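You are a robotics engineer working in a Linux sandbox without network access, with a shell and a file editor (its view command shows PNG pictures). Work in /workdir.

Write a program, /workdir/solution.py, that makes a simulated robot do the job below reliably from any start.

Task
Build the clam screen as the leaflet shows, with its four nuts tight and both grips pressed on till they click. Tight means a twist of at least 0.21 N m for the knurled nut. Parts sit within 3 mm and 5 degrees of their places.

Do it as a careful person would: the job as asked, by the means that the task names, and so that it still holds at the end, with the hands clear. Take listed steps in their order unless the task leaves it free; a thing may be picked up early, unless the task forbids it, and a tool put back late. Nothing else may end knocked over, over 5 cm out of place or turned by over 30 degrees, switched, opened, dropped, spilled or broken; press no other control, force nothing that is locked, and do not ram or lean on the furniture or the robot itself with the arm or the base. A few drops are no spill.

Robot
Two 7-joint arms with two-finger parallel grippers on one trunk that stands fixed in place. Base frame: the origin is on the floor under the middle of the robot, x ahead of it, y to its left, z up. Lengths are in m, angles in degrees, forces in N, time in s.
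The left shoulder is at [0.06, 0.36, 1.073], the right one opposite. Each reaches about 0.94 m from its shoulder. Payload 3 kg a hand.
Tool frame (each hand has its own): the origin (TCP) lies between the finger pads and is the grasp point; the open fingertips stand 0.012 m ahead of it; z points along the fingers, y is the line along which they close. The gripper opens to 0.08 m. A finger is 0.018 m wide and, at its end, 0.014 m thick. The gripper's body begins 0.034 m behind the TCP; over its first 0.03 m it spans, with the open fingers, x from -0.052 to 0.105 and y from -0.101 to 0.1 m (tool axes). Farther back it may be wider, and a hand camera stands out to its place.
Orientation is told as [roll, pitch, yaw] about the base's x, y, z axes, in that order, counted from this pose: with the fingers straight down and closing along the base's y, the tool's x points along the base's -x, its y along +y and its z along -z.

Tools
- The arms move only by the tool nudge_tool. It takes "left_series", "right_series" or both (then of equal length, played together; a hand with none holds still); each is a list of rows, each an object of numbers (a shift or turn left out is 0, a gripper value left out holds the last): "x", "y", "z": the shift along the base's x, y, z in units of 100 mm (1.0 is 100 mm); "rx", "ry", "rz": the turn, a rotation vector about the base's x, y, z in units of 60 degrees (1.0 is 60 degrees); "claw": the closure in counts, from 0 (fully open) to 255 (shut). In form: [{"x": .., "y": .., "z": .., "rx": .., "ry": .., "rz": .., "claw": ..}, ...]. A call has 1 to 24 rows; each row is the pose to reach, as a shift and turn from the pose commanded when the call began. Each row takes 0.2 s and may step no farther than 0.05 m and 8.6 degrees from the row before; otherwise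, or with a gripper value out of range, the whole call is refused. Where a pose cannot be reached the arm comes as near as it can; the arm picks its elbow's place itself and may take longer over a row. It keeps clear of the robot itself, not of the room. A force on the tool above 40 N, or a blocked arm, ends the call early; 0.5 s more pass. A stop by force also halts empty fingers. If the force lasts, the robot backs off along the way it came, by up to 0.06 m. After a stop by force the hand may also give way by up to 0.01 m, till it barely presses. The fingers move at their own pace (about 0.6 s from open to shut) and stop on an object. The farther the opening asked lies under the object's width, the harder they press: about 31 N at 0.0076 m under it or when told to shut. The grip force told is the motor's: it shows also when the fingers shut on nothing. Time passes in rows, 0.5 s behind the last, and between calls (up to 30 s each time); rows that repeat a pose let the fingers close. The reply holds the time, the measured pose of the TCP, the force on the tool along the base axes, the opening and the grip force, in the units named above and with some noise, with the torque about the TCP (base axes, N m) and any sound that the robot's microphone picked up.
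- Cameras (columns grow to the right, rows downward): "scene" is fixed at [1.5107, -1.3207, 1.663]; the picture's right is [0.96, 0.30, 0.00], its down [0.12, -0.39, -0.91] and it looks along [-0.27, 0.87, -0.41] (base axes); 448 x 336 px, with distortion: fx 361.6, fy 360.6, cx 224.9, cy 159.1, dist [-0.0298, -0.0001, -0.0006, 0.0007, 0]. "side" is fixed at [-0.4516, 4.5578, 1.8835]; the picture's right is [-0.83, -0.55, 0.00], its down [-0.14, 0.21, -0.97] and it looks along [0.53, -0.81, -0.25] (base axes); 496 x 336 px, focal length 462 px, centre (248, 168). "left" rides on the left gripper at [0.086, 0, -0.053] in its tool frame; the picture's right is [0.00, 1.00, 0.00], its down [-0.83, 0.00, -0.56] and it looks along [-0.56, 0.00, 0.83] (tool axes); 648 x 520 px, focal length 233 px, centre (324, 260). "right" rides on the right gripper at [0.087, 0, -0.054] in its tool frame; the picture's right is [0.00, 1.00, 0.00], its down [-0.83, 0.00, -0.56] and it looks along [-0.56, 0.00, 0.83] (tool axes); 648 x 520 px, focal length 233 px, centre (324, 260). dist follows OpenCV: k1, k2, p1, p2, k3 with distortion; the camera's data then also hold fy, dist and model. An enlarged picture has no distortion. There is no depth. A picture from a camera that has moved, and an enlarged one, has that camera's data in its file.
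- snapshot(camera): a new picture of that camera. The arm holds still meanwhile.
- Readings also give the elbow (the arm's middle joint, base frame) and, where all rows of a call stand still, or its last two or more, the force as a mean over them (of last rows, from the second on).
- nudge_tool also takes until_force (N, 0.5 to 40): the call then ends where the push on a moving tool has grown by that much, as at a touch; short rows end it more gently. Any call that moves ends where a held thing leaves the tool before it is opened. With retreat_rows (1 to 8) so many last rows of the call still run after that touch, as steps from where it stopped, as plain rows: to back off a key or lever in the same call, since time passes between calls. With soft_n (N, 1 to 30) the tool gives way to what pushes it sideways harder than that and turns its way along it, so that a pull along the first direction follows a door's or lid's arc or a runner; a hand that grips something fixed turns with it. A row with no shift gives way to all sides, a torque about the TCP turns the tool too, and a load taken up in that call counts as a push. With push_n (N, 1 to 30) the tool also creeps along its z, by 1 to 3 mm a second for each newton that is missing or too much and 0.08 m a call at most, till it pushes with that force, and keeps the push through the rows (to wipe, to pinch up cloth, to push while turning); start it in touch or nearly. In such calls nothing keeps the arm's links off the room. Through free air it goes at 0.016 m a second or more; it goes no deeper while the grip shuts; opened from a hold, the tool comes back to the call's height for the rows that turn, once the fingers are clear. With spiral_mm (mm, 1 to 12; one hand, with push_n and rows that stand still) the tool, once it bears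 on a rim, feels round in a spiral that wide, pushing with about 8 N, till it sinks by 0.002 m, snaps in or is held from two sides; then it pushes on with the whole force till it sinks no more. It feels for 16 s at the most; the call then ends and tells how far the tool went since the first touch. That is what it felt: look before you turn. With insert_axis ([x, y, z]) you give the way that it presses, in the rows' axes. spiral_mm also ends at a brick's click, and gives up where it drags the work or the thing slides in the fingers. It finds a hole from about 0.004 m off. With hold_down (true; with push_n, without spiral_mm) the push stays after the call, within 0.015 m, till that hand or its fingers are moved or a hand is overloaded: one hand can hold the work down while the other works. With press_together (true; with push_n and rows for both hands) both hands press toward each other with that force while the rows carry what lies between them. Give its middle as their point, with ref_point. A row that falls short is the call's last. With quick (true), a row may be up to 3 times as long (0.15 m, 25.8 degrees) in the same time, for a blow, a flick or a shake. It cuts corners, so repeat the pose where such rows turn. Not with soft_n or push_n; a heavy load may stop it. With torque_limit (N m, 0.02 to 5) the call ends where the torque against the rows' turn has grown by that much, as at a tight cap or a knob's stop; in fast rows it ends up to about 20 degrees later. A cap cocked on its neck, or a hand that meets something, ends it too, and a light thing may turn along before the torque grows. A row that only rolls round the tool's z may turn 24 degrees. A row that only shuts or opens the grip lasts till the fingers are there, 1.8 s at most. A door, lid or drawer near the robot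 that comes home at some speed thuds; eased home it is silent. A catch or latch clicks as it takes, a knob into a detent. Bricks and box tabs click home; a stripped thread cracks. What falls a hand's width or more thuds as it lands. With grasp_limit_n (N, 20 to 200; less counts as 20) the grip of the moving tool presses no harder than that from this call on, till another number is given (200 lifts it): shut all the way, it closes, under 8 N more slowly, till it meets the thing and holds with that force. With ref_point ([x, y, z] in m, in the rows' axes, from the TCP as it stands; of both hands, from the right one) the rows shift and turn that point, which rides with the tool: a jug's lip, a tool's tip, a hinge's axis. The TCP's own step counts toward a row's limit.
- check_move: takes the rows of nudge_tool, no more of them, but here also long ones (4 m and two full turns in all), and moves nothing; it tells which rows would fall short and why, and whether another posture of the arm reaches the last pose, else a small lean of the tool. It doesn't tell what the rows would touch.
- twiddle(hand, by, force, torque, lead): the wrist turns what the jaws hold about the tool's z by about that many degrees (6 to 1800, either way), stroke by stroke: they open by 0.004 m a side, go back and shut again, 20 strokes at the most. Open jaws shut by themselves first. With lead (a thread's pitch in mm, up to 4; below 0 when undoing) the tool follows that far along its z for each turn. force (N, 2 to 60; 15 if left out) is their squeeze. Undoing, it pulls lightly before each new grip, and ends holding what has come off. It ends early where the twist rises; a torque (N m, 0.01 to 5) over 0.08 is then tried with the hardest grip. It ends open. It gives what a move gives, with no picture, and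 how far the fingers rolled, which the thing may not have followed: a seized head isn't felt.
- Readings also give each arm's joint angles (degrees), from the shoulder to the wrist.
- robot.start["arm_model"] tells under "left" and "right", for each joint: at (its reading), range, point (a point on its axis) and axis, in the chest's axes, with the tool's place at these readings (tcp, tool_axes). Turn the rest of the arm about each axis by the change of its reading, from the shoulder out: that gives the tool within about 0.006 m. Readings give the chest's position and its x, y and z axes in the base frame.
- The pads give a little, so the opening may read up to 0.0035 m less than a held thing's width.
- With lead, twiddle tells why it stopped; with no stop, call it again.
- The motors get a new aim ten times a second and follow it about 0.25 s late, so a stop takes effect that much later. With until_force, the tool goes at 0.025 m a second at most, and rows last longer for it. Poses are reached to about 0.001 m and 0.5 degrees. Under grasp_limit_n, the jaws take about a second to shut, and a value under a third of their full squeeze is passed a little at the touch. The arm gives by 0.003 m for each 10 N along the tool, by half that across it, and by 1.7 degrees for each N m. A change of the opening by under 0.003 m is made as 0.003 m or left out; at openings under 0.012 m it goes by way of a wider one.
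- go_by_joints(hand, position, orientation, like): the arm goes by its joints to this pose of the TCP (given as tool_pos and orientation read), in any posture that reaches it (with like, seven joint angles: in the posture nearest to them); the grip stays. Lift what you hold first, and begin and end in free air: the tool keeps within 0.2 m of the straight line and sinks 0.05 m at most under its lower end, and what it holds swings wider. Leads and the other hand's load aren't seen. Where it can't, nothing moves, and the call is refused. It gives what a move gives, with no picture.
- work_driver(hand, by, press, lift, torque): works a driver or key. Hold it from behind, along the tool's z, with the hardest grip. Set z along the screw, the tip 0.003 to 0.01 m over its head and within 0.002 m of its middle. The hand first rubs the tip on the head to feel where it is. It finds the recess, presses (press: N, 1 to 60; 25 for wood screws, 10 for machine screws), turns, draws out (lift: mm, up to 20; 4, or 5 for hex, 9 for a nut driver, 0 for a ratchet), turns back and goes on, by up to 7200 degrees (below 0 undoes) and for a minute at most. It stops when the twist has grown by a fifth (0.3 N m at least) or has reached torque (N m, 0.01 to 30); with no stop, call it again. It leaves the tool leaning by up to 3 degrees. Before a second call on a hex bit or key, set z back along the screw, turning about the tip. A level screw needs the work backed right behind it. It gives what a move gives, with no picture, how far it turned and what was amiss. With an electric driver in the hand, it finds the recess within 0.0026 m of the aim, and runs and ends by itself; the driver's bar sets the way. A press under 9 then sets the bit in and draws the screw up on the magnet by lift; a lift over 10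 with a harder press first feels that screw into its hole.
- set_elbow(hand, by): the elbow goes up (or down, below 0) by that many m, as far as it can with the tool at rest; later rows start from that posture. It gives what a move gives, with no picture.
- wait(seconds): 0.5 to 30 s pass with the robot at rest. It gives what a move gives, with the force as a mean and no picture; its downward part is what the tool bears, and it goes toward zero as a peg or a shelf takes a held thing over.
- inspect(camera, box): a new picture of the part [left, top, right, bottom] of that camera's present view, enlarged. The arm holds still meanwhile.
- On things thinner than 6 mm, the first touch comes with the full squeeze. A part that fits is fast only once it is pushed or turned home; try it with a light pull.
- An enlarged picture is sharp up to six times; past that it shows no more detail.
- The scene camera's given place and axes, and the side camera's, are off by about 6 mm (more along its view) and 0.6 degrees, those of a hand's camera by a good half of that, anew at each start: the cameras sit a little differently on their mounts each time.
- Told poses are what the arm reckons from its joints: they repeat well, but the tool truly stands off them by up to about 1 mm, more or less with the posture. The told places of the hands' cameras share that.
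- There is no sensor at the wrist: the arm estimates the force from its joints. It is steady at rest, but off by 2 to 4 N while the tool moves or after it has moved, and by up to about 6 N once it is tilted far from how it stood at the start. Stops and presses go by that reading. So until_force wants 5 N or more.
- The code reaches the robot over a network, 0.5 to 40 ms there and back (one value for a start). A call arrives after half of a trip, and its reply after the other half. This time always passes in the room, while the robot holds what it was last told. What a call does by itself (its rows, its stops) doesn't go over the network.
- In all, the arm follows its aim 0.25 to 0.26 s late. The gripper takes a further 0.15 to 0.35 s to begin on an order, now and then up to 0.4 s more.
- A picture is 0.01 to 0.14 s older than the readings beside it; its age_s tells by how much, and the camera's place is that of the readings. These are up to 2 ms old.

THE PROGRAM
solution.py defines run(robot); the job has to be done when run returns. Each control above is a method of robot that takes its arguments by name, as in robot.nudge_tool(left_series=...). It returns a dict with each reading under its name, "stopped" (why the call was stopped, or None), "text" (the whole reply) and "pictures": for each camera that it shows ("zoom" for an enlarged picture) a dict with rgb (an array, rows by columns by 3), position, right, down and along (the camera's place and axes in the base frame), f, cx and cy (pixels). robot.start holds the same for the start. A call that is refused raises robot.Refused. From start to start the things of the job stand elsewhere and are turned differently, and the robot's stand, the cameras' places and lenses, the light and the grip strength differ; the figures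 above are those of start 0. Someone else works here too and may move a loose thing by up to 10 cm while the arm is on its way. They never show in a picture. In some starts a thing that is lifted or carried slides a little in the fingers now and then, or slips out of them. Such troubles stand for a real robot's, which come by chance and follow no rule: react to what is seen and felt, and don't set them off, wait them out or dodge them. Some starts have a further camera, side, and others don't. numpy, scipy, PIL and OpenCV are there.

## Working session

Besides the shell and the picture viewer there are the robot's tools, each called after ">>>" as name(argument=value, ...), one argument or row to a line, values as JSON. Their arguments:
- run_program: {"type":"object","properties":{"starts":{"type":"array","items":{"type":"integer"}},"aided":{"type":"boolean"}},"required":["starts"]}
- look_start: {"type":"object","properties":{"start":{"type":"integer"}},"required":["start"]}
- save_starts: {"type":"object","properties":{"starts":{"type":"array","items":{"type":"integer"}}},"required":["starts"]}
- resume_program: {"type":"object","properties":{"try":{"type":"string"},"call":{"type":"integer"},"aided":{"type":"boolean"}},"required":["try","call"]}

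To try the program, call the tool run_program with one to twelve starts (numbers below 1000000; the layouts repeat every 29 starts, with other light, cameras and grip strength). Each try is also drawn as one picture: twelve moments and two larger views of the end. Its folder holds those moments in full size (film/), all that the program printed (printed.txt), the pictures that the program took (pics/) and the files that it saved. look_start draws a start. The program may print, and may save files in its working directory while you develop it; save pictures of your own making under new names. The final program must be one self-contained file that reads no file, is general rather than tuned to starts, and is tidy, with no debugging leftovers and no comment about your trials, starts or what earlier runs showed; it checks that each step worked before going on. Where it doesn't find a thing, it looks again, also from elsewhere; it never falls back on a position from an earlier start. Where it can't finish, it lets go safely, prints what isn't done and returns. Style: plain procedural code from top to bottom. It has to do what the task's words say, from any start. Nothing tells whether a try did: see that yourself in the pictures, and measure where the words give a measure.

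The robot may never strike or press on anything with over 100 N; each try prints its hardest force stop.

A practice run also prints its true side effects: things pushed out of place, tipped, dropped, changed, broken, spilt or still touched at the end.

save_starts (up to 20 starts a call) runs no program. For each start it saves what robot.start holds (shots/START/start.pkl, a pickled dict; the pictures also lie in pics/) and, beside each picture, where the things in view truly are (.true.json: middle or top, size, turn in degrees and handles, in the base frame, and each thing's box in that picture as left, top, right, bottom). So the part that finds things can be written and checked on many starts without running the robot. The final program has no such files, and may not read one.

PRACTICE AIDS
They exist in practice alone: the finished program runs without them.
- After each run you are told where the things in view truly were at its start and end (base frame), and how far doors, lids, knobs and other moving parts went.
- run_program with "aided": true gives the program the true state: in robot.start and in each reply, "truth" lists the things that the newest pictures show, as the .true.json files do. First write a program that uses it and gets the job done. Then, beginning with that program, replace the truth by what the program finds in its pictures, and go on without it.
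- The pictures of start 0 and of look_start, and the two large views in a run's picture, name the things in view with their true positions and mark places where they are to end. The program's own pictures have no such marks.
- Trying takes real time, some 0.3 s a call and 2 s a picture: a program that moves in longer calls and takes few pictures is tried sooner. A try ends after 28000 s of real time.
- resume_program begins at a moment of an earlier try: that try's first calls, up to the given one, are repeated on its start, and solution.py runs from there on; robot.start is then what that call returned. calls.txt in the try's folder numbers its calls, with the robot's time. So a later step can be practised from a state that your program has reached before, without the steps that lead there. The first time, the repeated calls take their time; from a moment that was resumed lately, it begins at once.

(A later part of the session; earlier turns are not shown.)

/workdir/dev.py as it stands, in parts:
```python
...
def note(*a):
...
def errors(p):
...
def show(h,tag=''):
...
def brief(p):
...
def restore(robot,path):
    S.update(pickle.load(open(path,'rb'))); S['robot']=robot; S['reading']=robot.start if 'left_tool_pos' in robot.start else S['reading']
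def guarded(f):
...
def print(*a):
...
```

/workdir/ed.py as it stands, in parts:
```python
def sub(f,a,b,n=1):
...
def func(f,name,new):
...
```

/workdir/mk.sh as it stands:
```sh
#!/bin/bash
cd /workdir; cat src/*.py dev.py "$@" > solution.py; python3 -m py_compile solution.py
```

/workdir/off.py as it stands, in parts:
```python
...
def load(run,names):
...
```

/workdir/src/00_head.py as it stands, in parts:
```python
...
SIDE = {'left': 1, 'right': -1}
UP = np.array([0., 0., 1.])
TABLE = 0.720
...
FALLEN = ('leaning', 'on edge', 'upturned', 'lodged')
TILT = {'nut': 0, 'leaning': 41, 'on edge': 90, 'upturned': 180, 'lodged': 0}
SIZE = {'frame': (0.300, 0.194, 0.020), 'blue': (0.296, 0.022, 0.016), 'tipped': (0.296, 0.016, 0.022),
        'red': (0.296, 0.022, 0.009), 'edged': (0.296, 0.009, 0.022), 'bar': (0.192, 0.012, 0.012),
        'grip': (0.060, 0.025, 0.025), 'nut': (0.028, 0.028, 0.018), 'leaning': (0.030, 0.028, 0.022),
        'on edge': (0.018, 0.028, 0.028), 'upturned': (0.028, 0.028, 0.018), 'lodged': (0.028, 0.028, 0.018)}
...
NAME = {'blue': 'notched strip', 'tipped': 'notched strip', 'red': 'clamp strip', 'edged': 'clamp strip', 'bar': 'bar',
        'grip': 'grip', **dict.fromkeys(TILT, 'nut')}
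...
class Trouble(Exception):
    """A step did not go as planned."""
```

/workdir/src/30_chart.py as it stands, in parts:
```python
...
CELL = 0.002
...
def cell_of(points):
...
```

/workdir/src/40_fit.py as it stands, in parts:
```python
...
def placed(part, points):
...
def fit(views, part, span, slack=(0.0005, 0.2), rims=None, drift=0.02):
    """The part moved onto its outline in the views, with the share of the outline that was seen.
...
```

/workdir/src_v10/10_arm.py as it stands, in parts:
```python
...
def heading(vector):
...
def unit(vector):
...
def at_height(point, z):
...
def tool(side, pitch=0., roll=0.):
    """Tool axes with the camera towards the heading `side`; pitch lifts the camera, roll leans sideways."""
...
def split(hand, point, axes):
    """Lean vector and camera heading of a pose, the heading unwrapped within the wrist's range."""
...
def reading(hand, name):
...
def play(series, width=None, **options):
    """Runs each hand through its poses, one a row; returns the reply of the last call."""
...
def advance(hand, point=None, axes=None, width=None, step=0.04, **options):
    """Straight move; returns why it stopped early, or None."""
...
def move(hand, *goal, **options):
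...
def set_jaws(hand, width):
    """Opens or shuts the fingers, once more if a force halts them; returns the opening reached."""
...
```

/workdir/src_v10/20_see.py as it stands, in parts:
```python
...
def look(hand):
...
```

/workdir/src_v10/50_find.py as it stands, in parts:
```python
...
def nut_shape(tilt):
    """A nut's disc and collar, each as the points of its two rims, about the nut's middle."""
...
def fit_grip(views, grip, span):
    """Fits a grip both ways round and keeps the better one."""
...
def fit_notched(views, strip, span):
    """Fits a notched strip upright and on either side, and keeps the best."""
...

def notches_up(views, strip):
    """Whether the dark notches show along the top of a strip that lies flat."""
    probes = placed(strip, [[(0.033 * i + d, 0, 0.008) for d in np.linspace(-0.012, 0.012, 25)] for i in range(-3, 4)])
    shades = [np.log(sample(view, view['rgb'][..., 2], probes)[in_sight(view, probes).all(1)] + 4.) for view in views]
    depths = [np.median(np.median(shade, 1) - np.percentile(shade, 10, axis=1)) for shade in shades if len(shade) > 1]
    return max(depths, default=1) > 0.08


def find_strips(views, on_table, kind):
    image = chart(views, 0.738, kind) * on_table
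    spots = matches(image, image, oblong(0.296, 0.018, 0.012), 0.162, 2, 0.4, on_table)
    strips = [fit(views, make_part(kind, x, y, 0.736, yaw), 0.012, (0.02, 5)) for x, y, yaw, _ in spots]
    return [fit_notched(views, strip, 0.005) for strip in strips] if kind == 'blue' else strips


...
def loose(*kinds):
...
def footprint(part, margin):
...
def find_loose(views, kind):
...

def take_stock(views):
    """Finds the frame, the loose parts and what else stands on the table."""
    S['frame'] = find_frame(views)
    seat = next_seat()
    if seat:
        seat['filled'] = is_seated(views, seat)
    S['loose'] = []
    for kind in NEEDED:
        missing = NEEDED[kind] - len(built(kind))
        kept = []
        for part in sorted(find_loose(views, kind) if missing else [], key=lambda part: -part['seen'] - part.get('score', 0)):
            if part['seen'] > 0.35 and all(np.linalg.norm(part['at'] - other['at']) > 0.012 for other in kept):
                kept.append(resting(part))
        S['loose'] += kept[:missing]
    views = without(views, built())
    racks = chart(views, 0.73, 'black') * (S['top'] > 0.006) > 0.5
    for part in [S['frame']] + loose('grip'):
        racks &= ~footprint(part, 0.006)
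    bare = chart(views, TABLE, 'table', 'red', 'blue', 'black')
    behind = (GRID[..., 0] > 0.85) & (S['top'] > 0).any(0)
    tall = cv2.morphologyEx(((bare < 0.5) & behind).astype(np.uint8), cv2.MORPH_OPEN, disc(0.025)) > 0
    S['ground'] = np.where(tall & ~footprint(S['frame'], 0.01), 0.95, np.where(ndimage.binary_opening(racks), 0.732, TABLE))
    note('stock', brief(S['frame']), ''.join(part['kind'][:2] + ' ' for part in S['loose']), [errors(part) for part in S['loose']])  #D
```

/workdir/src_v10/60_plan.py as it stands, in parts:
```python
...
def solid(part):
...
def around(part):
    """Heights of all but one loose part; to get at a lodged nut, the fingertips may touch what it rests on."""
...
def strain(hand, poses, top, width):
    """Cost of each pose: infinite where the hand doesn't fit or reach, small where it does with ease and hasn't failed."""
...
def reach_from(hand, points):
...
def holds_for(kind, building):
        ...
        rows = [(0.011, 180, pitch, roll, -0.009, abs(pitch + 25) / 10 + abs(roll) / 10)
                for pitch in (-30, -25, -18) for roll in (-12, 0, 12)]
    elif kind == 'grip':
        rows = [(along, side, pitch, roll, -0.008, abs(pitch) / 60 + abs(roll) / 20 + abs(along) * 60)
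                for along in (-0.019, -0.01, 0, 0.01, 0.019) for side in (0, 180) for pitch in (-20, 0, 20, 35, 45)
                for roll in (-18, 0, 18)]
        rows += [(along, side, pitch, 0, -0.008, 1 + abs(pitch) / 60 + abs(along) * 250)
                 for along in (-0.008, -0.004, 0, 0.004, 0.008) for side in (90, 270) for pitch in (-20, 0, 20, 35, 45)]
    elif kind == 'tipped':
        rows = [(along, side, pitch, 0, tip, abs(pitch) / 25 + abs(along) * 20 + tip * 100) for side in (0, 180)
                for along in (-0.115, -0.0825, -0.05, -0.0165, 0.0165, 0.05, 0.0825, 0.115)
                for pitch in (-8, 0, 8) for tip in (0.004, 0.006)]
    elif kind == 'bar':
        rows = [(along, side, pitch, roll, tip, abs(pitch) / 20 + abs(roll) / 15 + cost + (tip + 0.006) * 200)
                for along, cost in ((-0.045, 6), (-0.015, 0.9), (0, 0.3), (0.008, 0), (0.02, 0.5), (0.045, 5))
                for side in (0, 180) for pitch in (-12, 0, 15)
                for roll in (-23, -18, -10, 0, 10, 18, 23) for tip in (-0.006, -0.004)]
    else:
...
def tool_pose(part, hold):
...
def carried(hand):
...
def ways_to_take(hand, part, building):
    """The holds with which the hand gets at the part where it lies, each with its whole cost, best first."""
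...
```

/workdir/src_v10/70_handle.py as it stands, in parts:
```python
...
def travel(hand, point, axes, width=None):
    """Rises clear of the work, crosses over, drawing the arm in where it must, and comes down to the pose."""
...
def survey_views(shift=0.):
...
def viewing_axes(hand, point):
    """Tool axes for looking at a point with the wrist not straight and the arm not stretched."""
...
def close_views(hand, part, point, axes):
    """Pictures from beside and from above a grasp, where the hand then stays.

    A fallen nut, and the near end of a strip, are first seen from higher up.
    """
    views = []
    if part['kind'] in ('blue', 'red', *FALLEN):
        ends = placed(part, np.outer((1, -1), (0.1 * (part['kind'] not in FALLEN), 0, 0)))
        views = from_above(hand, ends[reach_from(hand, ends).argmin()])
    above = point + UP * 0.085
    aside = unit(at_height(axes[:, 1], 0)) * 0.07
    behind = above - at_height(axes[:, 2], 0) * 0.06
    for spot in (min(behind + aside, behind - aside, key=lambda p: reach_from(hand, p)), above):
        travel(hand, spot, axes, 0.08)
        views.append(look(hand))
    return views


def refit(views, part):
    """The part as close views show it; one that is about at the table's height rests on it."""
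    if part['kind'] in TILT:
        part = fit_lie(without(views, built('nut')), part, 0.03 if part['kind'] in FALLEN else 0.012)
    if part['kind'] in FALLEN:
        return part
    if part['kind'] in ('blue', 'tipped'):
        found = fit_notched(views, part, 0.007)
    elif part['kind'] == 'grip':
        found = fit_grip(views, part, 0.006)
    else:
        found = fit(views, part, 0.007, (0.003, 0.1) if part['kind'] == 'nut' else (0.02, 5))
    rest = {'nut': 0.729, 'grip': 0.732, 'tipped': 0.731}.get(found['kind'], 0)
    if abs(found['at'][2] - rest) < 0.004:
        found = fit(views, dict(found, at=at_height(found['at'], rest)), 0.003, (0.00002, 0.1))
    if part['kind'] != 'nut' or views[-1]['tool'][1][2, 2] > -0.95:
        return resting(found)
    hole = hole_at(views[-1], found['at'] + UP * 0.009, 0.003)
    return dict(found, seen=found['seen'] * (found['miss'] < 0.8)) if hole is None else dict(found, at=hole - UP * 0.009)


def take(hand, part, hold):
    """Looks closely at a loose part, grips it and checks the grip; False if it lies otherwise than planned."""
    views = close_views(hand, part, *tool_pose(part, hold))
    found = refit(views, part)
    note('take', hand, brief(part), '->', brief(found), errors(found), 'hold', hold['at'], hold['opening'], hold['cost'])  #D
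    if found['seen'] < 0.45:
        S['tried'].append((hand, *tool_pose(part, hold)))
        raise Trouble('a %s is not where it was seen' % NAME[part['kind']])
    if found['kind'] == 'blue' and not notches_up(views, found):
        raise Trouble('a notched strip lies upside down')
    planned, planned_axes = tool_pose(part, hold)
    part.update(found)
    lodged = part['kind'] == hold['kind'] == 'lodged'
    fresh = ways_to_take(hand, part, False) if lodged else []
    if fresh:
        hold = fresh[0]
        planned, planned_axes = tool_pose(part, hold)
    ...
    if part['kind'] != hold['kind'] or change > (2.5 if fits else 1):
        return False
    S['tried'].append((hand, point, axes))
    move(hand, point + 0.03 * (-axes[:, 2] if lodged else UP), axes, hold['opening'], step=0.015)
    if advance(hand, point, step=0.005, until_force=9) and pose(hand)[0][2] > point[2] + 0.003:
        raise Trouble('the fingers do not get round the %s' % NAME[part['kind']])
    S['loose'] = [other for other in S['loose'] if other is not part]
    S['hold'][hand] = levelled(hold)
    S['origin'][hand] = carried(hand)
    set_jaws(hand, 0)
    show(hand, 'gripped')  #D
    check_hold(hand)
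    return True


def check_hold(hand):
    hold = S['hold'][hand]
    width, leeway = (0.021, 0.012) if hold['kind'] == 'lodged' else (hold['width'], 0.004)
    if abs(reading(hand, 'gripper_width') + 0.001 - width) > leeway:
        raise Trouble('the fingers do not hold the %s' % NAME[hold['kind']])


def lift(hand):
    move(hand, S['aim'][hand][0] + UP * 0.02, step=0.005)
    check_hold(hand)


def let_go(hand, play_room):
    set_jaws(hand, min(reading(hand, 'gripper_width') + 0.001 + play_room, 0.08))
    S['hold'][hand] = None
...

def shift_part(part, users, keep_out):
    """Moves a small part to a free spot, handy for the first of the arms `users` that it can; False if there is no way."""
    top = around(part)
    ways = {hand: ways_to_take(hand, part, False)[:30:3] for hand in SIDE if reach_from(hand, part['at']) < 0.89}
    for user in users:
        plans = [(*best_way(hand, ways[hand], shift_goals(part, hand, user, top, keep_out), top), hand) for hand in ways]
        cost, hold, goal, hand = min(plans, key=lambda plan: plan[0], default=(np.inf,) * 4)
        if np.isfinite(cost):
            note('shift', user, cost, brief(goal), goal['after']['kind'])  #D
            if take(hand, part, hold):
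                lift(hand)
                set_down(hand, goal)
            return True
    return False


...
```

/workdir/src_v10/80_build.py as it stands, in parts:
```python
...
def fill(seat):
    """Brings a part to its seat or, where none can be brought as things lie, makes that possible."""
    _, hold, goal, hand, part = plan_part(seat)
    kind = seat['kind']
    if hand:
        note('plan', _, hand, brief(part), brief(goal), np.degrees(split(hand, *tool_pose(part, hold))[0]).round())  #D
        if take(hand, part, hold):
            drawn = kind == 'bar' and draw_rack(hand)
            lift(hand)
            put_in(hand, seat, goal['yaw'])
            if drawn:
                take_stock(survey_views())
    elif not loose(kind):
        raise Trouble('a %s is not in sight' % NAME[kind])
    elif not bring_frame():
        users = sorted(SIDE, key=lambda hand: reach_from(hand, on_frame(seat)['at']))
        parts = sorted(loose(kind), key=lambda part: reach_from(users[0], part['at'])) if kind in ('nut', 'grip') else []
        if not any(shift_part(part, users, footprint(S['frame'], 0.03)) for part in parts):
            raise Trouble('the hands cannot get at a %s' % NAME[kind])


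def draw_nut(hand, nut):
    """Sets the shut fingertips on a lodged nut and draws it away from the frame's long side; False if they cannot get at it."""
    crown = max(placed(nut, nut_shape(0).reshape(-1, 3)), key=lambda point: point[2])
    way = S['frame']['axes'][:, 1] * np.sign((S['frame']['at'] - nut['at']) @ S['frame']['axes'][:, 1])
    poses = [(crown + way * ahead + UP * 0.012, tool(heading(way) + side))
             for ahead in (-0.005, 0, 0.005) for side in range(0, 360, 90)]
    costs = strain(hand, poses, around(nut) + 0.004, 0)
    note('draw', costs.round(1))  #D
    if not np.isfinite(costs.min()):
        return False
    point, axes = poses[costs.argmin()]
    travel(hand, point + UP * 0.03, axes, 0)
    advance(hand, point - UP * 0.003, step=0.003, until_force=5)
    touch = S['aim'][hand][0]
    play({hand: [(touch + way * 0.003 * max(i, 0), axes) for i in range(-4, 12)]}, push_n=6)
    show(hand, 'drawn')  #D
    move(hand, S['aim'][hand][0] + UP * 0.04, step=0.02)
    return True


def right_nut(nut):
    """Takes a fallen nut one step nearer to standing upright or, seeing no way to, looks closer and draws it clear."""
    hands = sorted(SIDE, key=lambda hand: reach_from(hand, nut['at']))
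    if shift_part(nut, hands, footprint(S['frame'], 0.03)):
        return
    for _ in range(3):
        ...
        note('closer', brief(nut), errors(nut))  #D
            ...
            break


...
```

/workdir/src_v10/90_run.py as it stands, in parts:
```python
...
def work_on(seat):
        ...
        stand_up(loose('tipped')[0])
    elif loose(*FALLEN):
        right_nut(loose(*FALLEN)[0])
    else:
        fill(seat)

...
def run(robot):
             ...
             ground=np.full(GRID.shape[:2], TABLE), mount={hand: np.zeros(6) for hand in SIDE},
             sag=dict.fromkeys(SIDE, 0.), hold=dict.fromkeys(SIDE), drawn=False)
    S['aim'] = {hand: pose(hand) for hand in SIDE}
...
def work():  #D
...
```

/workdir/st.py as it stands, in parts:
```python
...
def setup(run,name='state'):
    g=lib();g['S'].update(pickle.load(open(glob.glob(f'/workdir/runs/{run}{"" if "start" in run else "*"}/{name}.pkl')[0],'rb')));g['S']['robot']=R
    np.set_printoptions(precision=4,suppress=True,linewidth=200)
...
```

View /workdir/v/a.png

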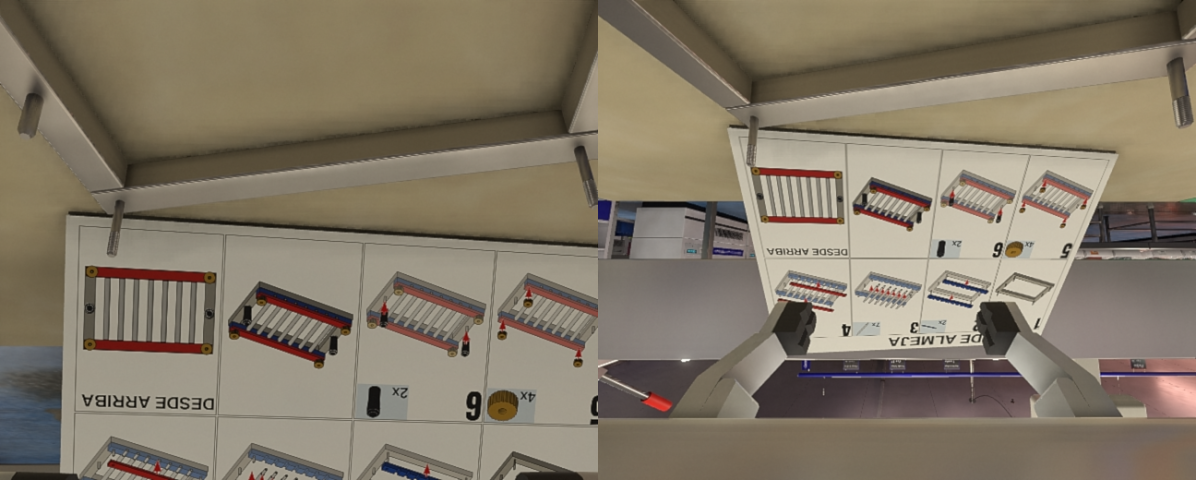

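```bash
cd /workdir && python3 - <<'E'
from ed import *
sub('50','''def notches_up(''','''def fit_clamp(views, strip, span):
    """Fits a clamp strip flat and on edge, and keeps the better."""
    base = strip['at'] - UP * SIZE[strip['kind']][2] / 2
    fits = [fit(views, dict(strip, kind=kind, at=base + UP * SIZE[kind][2] / 2), span, (0.02, 5)) for kind in ('red', 'edged')]
    note('lie', ['%.2f %.2f' % (part['seen'], part['miss']) for part in fits])  #D
    return max(fits, key=lambda part: part['seen'] - 0.05 * (part['kind'] == 'edged'))


def notches_up(''')
sub('50',"    return [fit_notched(views, strip, 0.005) for strip in strips] if kind == 'blue' else strips","    return [(fit_notched if kind == 'blue' else fit_clamp)(views, strip, 0.005) for strip in strips]")
sub('60',"    elif kind == 'tipped':\n        rows","    elif kind in ('tipped', 'edged'):\n        rows")
sub('70',"""    elif part['kind'] == 'grip':
        found = fit_grip(views, part, 0.006)
""","""    elif part['kind'] in ('red', 'edged'):
        found = fit_clamp(views, part, 0.007)
    elif part['kind'] == 'grip':
        found = fit_grip(views, part, 0.006)
""")
sub('70',"if part['kind'] in ('blue', 'red', *FALLEN):","if part['kind'] in ('blue', 'red', 'edged', *FALLEN):")
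sub('70','''def shift_part(''','''def topple(strip):
    """Pushes over a clamp strip that stands on edge, towards its freer side."""
    ways = [(hold, hand) for hand in SIDE for hold in ways_to_take(hand, strip, False)[:1]]
    if not ways:
        raise Trouble('the hands cannot get at a clamp strip')
    hold, hand = min(ways, key=lambda way: way[0]['cost'])
    if take(hand, strip, hold):
        top = around(strip)
        flat = min([dict(strip, kind='red', at=placed(strip, (0, 0.018 * sign, -0.0065))) for sign in (1, -1)],
                   key=lambda lie: np.mean(top[footprint(lie, 0.01)] ** 4) + 0.05 * np.mean(S['top'][footprint(lie, 0.02)] == 0))
        set_jaws(hand, 0.04)
        S['hold'][hand] = None
        advance(hand, S['aim'][hand][0] + unit(at_height(flat['at'] - strip['at'], 0)) * 0.028, step=0.003, until_force=8)
        look(hand); note('toppled', errors(flat))  #D
        move(hand, S['aim'][hand][0] + UP * 0.04, step=0.02)
        take_stock(survey_views())


def shift_part(''')
sub('70',"key=lambda lie: np.mean(top[footprint(lie, 0.01)] ** 4) + 0.05 * np.mean(S['top'][footprint(lie, 0.02)] == 0))","key=lambda lie: top[footprint(lie, 0.01)].mean())")
sub('90',"""    elif loose(*FALLEN):
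        right_nut(loose(*FALLEN)[0])
""","""    elif loose('edged') and seat['kind'] == 'red' and not loose('red'):
        topple(loose('edged')[0])
    elif loose(*FALLEN):
        free_part(loose(*FALLEN)[0])
""")
func('80','draw_nut','''
def way_out(part):
    """The direction in which a part that is hemmed in has most room; for a lodged nut, away from the frame's long side."""
    if part['kind'] == 'lodged':
        return S['frame']['axes'][:, 1] * np.sign((S['frame']['at'] - part['at']) @ S['frame']['axes'][:, 1])
    gap = np.minimum(ndimage.distance_transform_edt(around(part) < TABLE + 0.001) * CELL, S['top'] - 0.02)
    trail = solid(part)[::20, None], np.array([[0.01], [0.02], [0.03]])
    return max(map(towards, range(0, 360, 20)), key=lambda way: np.minimum(gap[cell_of(trail[0] + trail[1] * way)], 0.03).mean())


def draw_clear(hand, part):
    """Sets the shut fingertips on a small part and draws it into the open; False if they cannot get at it."""
    points = placed(part, nut_shape(TILT[part['kind']]).reshape(-1, 3)) if part['kind'] in TILT else solid(part)
    crown, way = points[points[:, 2] > points[:, 2].max() - 0.0008].mean(0), way_out(part)
    poses = [(crown + way * ahead + UP * 0.012, tool(heading(way) + side, pitch))
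             for pitch in (0, 20, 35) for ahead in (-0.005, 0, 0.005) for side in range(0, 360, 90)]
    costs = strain(hand, poses, around(part) + 0.004, 0) + np.repeat((0, 3, 6), 12)
    note('draw', way, costs.round(1))  #D
    if not np.isfinite(costs.min()):
        return False
    point, axes = poses[costs.argmin()]
    travel(hand, point + UP * 0.03, axes, 0)
    advance(hand, point - UP * 0.003, step=0.003, until_force=5)
    touch = S['aim'][hand][0]
    play({hand: [(touch + way * 0.003 * max(i, 0), axes) for i in range(-4, 12)]}, push_n=6)
    show(hand, 'drawn')  #D
    move(hand, S['aim'][hand][0] + UP * 0.04, step=0.02)
    return True
''')
func('80','right_nut','''
def free_part(part):
    """Moves a fallen nut or a hemmed-in part to a free spot or, seeing no way to, looks closer and draws it clear."""
    hands = sorted(SIDE, key=lambda hand: reach_from(hand, part['at']))
    if shift_part(part, hands, footprint(S['frame'], 0.03)):
        return
    for _ in range(3):
        part.update(refit(close_views(hands[0], part, part['at'], viewing_axes(hands[0], part['at'])), part))
        note('closer', brief(part), errors(part))  #D
        if any(ways_to_take(hand, part, False) for hand in hands) or not draw_clear(hands[0], part):
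            break
        if part['kind'] != 'lodged':
            take_stock(survey_views())
            break
''')
sub('80',"""        if not any(shift_part(part, users, footprint(S['frame'], 0.03)) for part in parts):
            raise Trouble('the hands cannot get at a %s' % NAME[kind])
""","""        if not parts:
            raise Trouble('the hands cannot get at a %s' % NAME[kind])
        if not any(shift_part(part, users, footprint(S['frame'], 0.03)) for part in parts):
            free_part(parts[0])
""")
E
cat > t66.py <<'E'
from st import *
g,S,V=setup('047_start663')
p=S['loose'][0]; print(g['brief'](p))
for a in (128,132,136,140,144):
    vs=V[a:a+4]
    print([g['brief'](q) for q in g['find_loose'](vs,'grip')])
p.update(g['make_part']('grip',0.823,-0.413,0.732,59))
print(g['way_out'](p), [len(g['ways_to_take'](h,p,False)) for h in g['SIDE']])
g,S,V=setup('047_start662')
for a in (94,104,117,127,140):
    print([g['brief'](q) for q in g['find_loose'](V[a:a+4],'red')])
for r in range(660,672):
    g,S,V=setup('047_start%d'%r,'stock0'); 
    n=int([l for l in open('runs/047_start%d/log.txt'%r) if '] stock' in l][0].split()[0][1:])
    print([q['kind'] for q in g['find_loose']([g['mounted'](v) for v in V[0:4]],'red')])
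E
python3 t66.py
```

```text
grip [ 0.824  -0.4147  0.7323] y63.93 t-0.1 seen 0.59 miss 2.05
['grip [0.8281 0.3004 0.732 ] y95.23 t-0.0 seen 0.27 miss 2.87', 'grip [ 0.8239 -0.414   0.7323] y62.99 t-0.1 seen 0.63 miss 1.81', 'grip [ 0.5881 -0.4689  0.7326] y-178.87 t0.1 seen 0.44 miss 2.41', 'grip [0.8163 0.1611 0.7319] y82.63 t-0.0 seen 0.40 miss 2.75']
['grip [0.8276 0.2998 0.7319] y96.07 t-0.0 seen 0.32 miss 2.98', 'grip [0.8163 0.1618 0.7317] y82.28 t0.0 seen 0.40 miss 2.65', 'grip [ 0.8188 -0.425   0.732 ] y65.55 t0.0 seen 0.57 miss 2.14', 'grip [ 0.5873 -0.4705  0.7322] y175.12 t0.1 seen 0.44 miss 2.27']
['grip [ 0.8183 -0.4246  0.7322] y63.94 t0.0 seen 0.59 miss 2.03', 'grip [ 0.5885 -0.4673  0.7328] y3.56 t0.0 seen 0.54 miss 2.02', 'grip [0.8277 0.2998 0.732 ] y100.48 t-0.0 seen 0.26 miss 2.88', 'grip [0.5838 0.1805 0.7319] y-90.05 t-0.1 seen 0.59 miss 1.90']
['grip [ 0.8241 -0.4133  0.7326] y62.66 t-0.1 seen 0.64 miss 1.64', 'grip [0.819  0.1633 0.7319] y-100.98 t0.1 seen 0.33 miss 2.72', 'grip [0.5938 0.1787 0.7318] y-95.54 t0.0 seen 0.50 miss 2.32', 'grip [ 0.8296 -0.4409  0.7318] y1.70 t0.1 seen 0.29 miss 3.06']
['grip [ 0.824  -0.4147  0.7323] y63.93 t-0.1 seen 0.59 miss 2.05', 'grip [0.8163 0.1615 0.732 ] y82.48 t-0.0 seen 0.37 miss 2.71', 'grip [ 0.8287 -0.4391  0.7315] y-176.63 t-0.0 seen 0.29 miss 2.87', 'grip [ 0.5884 -0.4708  0.7323] y176.74 t-0.0 seen 0.44 miss 2.31']
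[-0.766   0.6428  0.    ] [0, 0]
lie ['0.57 1.99', '0.90 0.90']
['edged [0.7684 0.176  0.7436] y1.99 t0.2 seen 0.90 miss 0.90']
lie ['0.51 2.19', '0.90 0.75']
['edged [0.769  0.1699 0.7426] y2.19 t-0.2 seen 0.90 miss 0.75']
lie ['0.73 1.37', '0.90 0.63']
['edged [0.769  0.1632 0.7435] y2.35 t0.1 seen 0.90 miss 0.63']
lie ['0.82 1.19', '0.90 0.75']
['edged [0.7684 0.1634 0.7437] y2.40 t0.1 seen 0.90 miss 0.75']
lie ['0.66 1.73', '0.91 0.86']
['edged [0.769  0.1563 0.7431] y2.13 t0.2 seen 0.91 miss 0.86']
lie ['0.93 0.48', '0.75 1.10']
lie ['0.97 0.33', '0.81 1.08']
['red', 'red']
lie ['0.98 0.31', '0.81 0.84']
lie ['0.95 0.52', '0.75 0.89']
['red', 'red']
lie ['0.95 0.83', '0.81 0.68']
lie ['0.94 0.61', '0.81 1.17']
['red', 'red']
lie ['0.98 0.26', '0.83 0.66']
lie ['0.84 0.87', '0.77 0.34']
['red', 'red']
lie ['0.88 1.17', '0.75 0.99']
lie ['0.93 0.70', '0.70 1.61']
['red', 'red']
lie ['0.93 0.46', '0.80 0.49']
lie ['0.99 0.35', '0.87 0.86']
['red', 'red']
lie ['0.87 1.17', '0.73 1.63']
lie ['0.94 1.04', '0.87 1.51']
['red', 'red']
lie ['1.00 0.03', '0.80 0.18']
lie ['0.97 0.36', '0.80 1.17']
['red', 'red']
lie ['0.95 0.93', '0.82 1.29']
lie ['0.96 0.74', '0.73 1.64']
['red', 'red']
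lie ['0.98 0.34', '0.73 1.35']
lie ['0.98 0.48', '0.82 0.26']
['red', 'red']
lie ['0.95 0.45', '0.76 1.65']
lie ['0.86 0.79', '0.78 0.69']
['red', 'red']
lie ['0.98 0.25', '0.75 0.88']
lie ['0.96 0.48', '0.87 1.08']
['red', 'red']
```

```bash
cd /workdir && python3 - <<'E'
from ed import *
sub('50',"""        for part in sorted(find_loose(views, kind) if missing else [], key=lambda part: -part['seen'] - part.get('score', 0)):
""","""        for part in sorted(find_loose(views, kind) if missing else [], key=likeness, reverse=True):
""")
sub('50','''def take_stock(''','''def likeness(part):
    """How much what was found looks like its part; less where a hand has looked or felt for one in vain."""
    return part['seen'] + part.get('score', 0) - 0.15 * sum(np.linalg.norm(part['at'] - spot) < 0.025 for spot in S['in vain'])


def take_stock(''')
sub('70',"""    if found['seen'] < 0.45:
        S['tried'].append((hand, *tool_pose(part, hold)))
""","""    if found['seen'] < 0.45:
        S['tried'].append((hand, *tool_pose(part, hold)))
        S['in vain'].append(part['at'])
""")
sub('70',"""    S['origin'][hand] = carried(hand)
    set_jaws(hand, 0)
    show(hand, 'gripped')  #D
    check_hold(hand)
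    return True


def check_hold(hand):
    hold = S['hold'][hand]
    width, leeway = (0.021, 0.012) if hold['kind'] == 'lodged' else (hold['width'], 0.004)
    if abs(reading(hand, 'gripper_width') + 0.001 - width) > leeway:
        raise Trouble('the fingers do not hold the %s' % NAME[hold['kind']])
""","""    S['origin'][hand] = carried(hand)
    set_jaws(hand, 0)
    show(hand, 'gripped')  #D
    if not holds_it(hand):
        S['in vain'].append(part['at'])
        set_jaws(hand, hold['opening'])
        S['hold'][hand] = None
        raise Trouble('the fingers do not find the %s' % NAME[hold['kind']])
    return True


def holds_it(hand):
    hold = S['hold'][hand]
    width, leeway = (0.021, 0.012) if hold['kind'] == 'lodged' else (hold['width'], 0.004)
    return abs(reading(hand, 'gripper_width') + 0.001 - width) < leeway


def check_hold(hand):
    if not holds_it(hand):
        raise Trouble('the fingers do not hold the %s' % NAME[S['hold'][hand]['kind']])
""")
sub('50',"S['in vain']","S['in_vain']")
sub('70',"S['in vain']","S['in_vain']",0)
sub('90',"hold=dict.fromkeys(SIDE), drawn=False)","hold=dict.fromkeys(SIDE), drawn=False, in_vain=[])")
sub('80',"""        note('closer', brief(part), errors(part))  #D
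""","""        note('closer', brief(part), errors(part))  #D
        if part['seen'] < 0.35:
            S['in_vain'].append(part['at'])
            raise Trouble('a %s is not where it was seen' % NAME[part['kind']])
""")
E
sed -i "s/S.update(pickle.load(open(path,'rb'))); S\['robot'\]=robot;/S.update(pickle.load(open(path,'rb'))); S.setdefault('in_vain',[]); S['robot']=robot;/" dev.py
sed -i "s/;g\['S'\]\['robot'\]=R/;g['S']['robot']=R;g['S'].setdefault('in_vain',[])/" st.py
cat > e12.py <<'E'
import glob
def _exp(robot):
    fs=glob.glob('/workdir/runs/047_start66[23]/stock*.pkl')
    f=min(fs,key=lambda f:abs(pickle.load(open(f,'rb'))['reading']['time_s']-robot.start['time_s']))
    st=robot.start; restore(robot,f); note('RESTORED',f)
    if 'arm_model' not in st: st.update({k:v for k,v in pickle.load(open('/workdir/shots/0/start.pkl','rb')).items() if k in('arm_model',)})
    work()
def screw_down(hand,seat):
    seat['fast']=True; move(hand,S['aim'][hand][0]+UP*0.04,step=0.02)
run=guarded(_exp)
E
./mk.sh e12.py; grep -h CHECKPOINT runs/047_start66[23]/log.txt; grep -h "closer" runs/04[3-6]*/log.txt | cut -c1-150 | head -30
```

```text
[17 c38 60s] CHECKPOINT stock0
[48 c172 331s] CHECKPOINT blue
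[83 c316 567s] CHECKPOINT bar
[98 c367 654s] CHECKPOINT stock1
[108 c402 729s] CHECKPOINT stock2
[121 c446 824s] CHECKPOINT stock3
[131 c475 890s] CHECKPOINT stock4
[144 c520 980s] CHECKPOINT stock5
[17 c37 59s] CHECKPOINT stock0
[49 c186 350s] CHECKPOINT blue
[84 c328 581s] CHECKPOINT bar
[100 c385 677s] CHECKPOINT red
[120 c619 1691s] CHECKPOINT nut
[132 c675 1791s] CHECKPOINT stock1
[136 c687 1818s] CHECKPOINT stock2
[140 c699 1845s] CHECKPOINT stock3
[144 c713 1876s] CHECKPOINT stock4
[148 c725 1904s] CHECKPOINT stock5
[7 c18 776s] closer lodged [ 0.6078 -0.0152  0.76  ] y15.46 t-29.2 seen 0.90 miss 0.00 E25,28,-1 y45 t43
[10 c29 794s] closer lodged [0.6328 0.0138 0.7541] y14.97 t-19.7 seen 0.78 miss 0.00 E0,-1,6 y45 t44
[13 c36 808s] closer lodged [0.6328 0.0168 0.763 ] y14.97 t-19.7 seen 0.89 miss 0.00 E0,-4,-3 y45 t44
[22 c65 865s] closer lodged [ 0.6982 -0.1201  0.752 ] y-129.07 t13.6 seen 0.92 miss 0.00 E-0,-3,-4 y-27 t21
[28 c77 886s] closer lodged [ 0.6982 -0.1221  0.749 ] y-8.14 t-0.1 seen 0.90 miss 0.00 E-0,-1,-1 y32 t21
[41 c114 968s] closer lodged [ 0.6294 -0.0168  0.76  ] y0.00 t0.0 seen 0.88 miss 0.00 X
[47 c136 1012s] closer lodged [ 0.6158 -0.1146  0.749 ] y-0.00 t-0.0 seen 0.85 miss 0.00 X
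[50 c148 1039s] closer lodged [ 0.6268 -0.1146  0.7505] y29.24 t-6.4 seen 0.82 miss 0.00 X
[60 c183 1117s] closer lodged [ 0.6262 -0.1198  0.752 ] y8.38 t-14.8 seen 0.80 miss 0.00 X
[63 c194 1139s] closer lodged [ 0.6482 -0.1068  0.7335] y3.79 t-29.0 seen 0.71 miss 0.00 X
[66 c200 1147s] closer lodged [ 0.6482 -0.1068  0.7335] y3.79 t-29.0 seen 0.64 miss 0.00 X
[69 c206 1154s] closer lodged [ 0.6482 -0.1068  0.7335] y3.79 t-29.0 seen 0.64 miss 0.00 X
[72 c212 1161s] closer lodged [ 0.6482 -0.1068  0.7335] y3.79 t-29.0 seen 0.64 miss 0.00 X
[7 c18 853s] closer lodged [ 0.7072 -0.0393  0.7561] y3.06 t7.5 seen 0.90 miss 0.00 E1,0,3 y-9 t43
[16 c45 904s] closer lodged [ 0.6172 -0.0444  0.76  ] y42.71 t-46.8 seen 0.87 miss 0.00 E-2,3,-1 y32 t40
[19 c51 911s] closer lodged [ 0.6172 -0.0444  0.76  ] y42.71 t-46.8 seen 0.87 miss 0.00 E-2,3,-1 y32 t40
[22 c57 919s] closer lodged [ 0.6172 -0.0444  0.76  ] y42.71 t-46.8 seen 0.87 miss 0.00 E-2,3,-1 y32 t40
[25 c63 928s] closer lodged [ 0.6144 -0.0443  0.76  ] y0.00 t-0.0 seen 0.85 miss 0.00 E1,3,-1 y75 t40
[28 c69 935s] closer lodged [ 0.6144 -0.0413  0.757 ] y0.00 t-0.0 seen 0.86 miss 0.00 E1,0,2 y75 t40
[31 c75 943s] closer lodged [ 0.6164 -0.0433  0.76  ] y-107.85 t12.1 seen 0.85 miss 0.00 E-1,2,-1 y3 t40
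[34 c81 952s] closer lodged [ 0.6174 -0.0443  0.76  ] y-107.85 t12.1 seen 0.88 miss 0.00 E-2,3,-1 y3 t40
[37 c88 966s] closer lodged [0.6103 0.1211 0.747 ] y6.50 t-3.2 seen 0.80 miss 0.00 E-0,-0,3 y-7 t70
[40 c98 987s] closer lodged [0.6213 0.1211 0.7485] y-5.79 t-7.6 seen 0.75 miss 0.00 E-0,1,4 y3 t80
[46 c112 1017s] closer lodged [0.6213 0.1211 0.7485] y-5.79 t-7.6 seen 0.76 miss 0.00 E-0,1,4 y3 t80
[56 c149 1108s] closer lodged [ 0.6172 -0.0443  0.76  ] y-125.48 t32.1 seen 0.89 miss 0.00 E-2,3,-1 y20 t40
[59 c160 1130s] closer lodged [ 0.6412 -0.0733  0.757 ] y-10.43 t-7.6 seen 0.84 miss 0.00 E-15,32,6 y66 t74
[13 c51 927s] closer lodged [0.6228 0.1474 0.746 ] y32.48 t-17.8 seen 0.90 miss 0.00 E1,1,-2 y43 t0
[16 c57 935s] closer lodged [0.6238 0.1484 0.746 ] y30.67 t-5.0 seen 0.88 miss 0.00 E0,-0,-2 y44 t0
[17 c59 954s] closer lodged [ 0.6533 -0.1422  0.7335] y-0.00 t-0.0 seen 0.63 miss 0.00 X
[20 c65 962s] closer lodged [ 0.6533 -0.1422  0.7335] y-0.00 t-0.0 seen 0.64 miss 0.00 X
```

>>> resume_program(
  try="047_start662",
  call=367,
  aided=true,
)

```text
start 662: the program ran to its end; ended at 2812 s after 955 calls; force stops 0; side effects: none; picture: runs/048_start662/film.png
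truly, at the start (base frame, m): screen frame middle [0.779, -0.139, 0.749], turned -88.0 degrees; notched strip middle [0.771, 0.11, 0.74], turned 4.0 degrees; clamp strip middle [0.768, 0.164, 0.736], turned 4.0 degrees; notched strip middle [0.764, 0.218, 0.74], turned 4.0 degrees; clamp strip middle [0.779, 0.342, 0.732], turned 150.0 degrees; screen bar middle [0.614, -0.412, 0.738], turned 1.0 degrees; screen bar middle [0.657, -0.412, 0.738], turned 1.0 degrees; screen bar middle [0.7, -0.411, 0.738], turned 1.0 degrees; screen bar middle [0.743, -0.41, 0.738], turned 1.0 degrees; screen bar middle [0.786, -0.409, 0.738], turned 1.0 degrees; screen bar middle [0.829, -0.409, 0.738], turned 1.0 degrees; screen bar middle [0.873, -0.408, 0.738], turned -179.0 degrees; hand grip middle [0.557, -0.179, 0.732], turned -20.0 degrees; hand grip middle [0.599, -0.036, 0.732], turned 176.0 degrees; knurled nut middle [0.636, -0.108, 0.729], turned 41.0 degrees; knurled nut middle [0.56, 0.118, 0.729], turned -140.0 degrees
truly, at the end (base frame, m): screen frame middle [0.651, -0.09, 0.749], turned -78.0 degrees; notched strip middle [0.567, -0.109, 0.748], turned 102.0 degrees; clamp strip middle [0.769, 0.195, 0.743], turned 0.0 degrees; notched strip middle [0.734, -0.073, 0.748], turned -78.0 degrees; clamp strip middle [0.734, -0.073, 0.76], turned 102.0 degrees; screen bar middle [0.663, -0.156, 0.752], turned 102.0 degrees; screen bar middle [0.671, -0.188, 0.752], turned -78.0 degrees; screen bar middle [0.657, -0.124, 0.752], turned -78.0 degrees; screen bar middle [0.651, -0.091, 0.752], turned 102.0 degrees; screen bar middle [0.643, -0.059, 0.752], turned -78.0 degrees; screen bar middle [0.636, -0.027, 0.752], turned 102.0 degrees; screen bar middle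 [0.63, 0.006, 0.752], turned 102.0 degrees; hand grip middle [0.713, -0.576, 0.732], turned -99.0 degrees; hand grip middle [0.776, 0.434, 0.732], turned -56.0 degrees; knurled nut middle [0.636, -0.556, 0.729], turned -24.0 degrees; knurled nut middle [0.56, 0.118, 0.729], turned -140.0 degrees
Not in place or not fast: clamp strip, nut, nut, nut, nut, g
```

>>> resume_program(
  try="047_start663",
  call=675,
  aided=true,
)

```text
start 663: the program ran to its end; ended at 2016 s after 114 calls; force stops 0; side effects: none; picture: runs/049_start663/film.png
truly, at the start (base frame, m): screen frame middle [0.809, -0.054, 0.749], turned -75.0 degrees; notched strip middle [0.778, 0.192, 0.738], turned 3.0 degrees; clamp strip middle [0.806, 0.411, 0.724], turned 174.0 degrees; notched strip middle [0.688, 0.271, 0.74], turned -179.0 degrees; clamp strip middle [0.714, 0.32, 0.736], turned -4.0 degrees; screen bar middle [0.577, -0.417, 0.738], turned 6.0 degrees; screen bar middle [0.62, -0.413, 0.738], turned 6.0 degrees; screen bar middle [0.663, -0.408, 0.738], turned 6.0 degrees; screen bar middle [0.705, -0.404, 0.738], turned 6.0 degrees; screen bar middle [0.748, -0.4, 0.738], turned 6.0 degrees; screen bar middle [0.791, -0.395, 0.738], turned 6.0 degrees; screen bar middle [0.835, -0.39, 0.738], turned -174.0 degrees; hand grip middle [0.583, -0.212, 0.732], turned -163.0 degrees; hand grip middle [0.622, -0.021, 0.732], turned -129.0 degrees; knurled nut middle [0.63, 0.045, 0.729], turned -100.0 degrees; knurled nut middle [0.552, -0.08, 0.729], turned -140.0 degrees
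truly, at the end (base frame, m): screen frame middle [0.651, -0.051, 0.749], turned -80.0 degrees; notched strip middle [0.567, -0.066, 0.748], turned 100.0 degrees; clamp strip middle [0.567, -0.066, 0.76], turned 100.0 degrees; notched strip middle [0.735, -0.036, 0.748], turned 100.0 degrees; clamp strip middle [0.735, -0.036, 0.76], turned -80.0 degrees; screen bar middle [0.651, -0.051, 0.752], turned 100.0 degrees; screen bar middle [0.669, -0.148, 0.752], turned -80.0 degrees; screen bar middle [0.663, -0.116, 0.752], turned 100.0 degrees; screen bar middle [0.657, -0.083, 0.752], turned -80.0 degrees; screen bar middle [0.645, -0.018, 0.752], turned 100.0 degrees; screen bar middle [0.639, 0.014, 0.752], turned -80.0 degrees; screen bar middle [0.633, 0.047, 0.752], turned 100.0 degrees; hand grip middle [0.675, -0.187, 0.77], turned -142.0 degrees; hand grip middle [0.626, 0.085, 0.77], turned 107.0 degrees; knurled nut middle [0.71, 0.097, 0.774], turned -65.0 degrees; knurled nut middle [0.543, 0.067, 0.774], turned 86.0 degrees
The screen is built.
```

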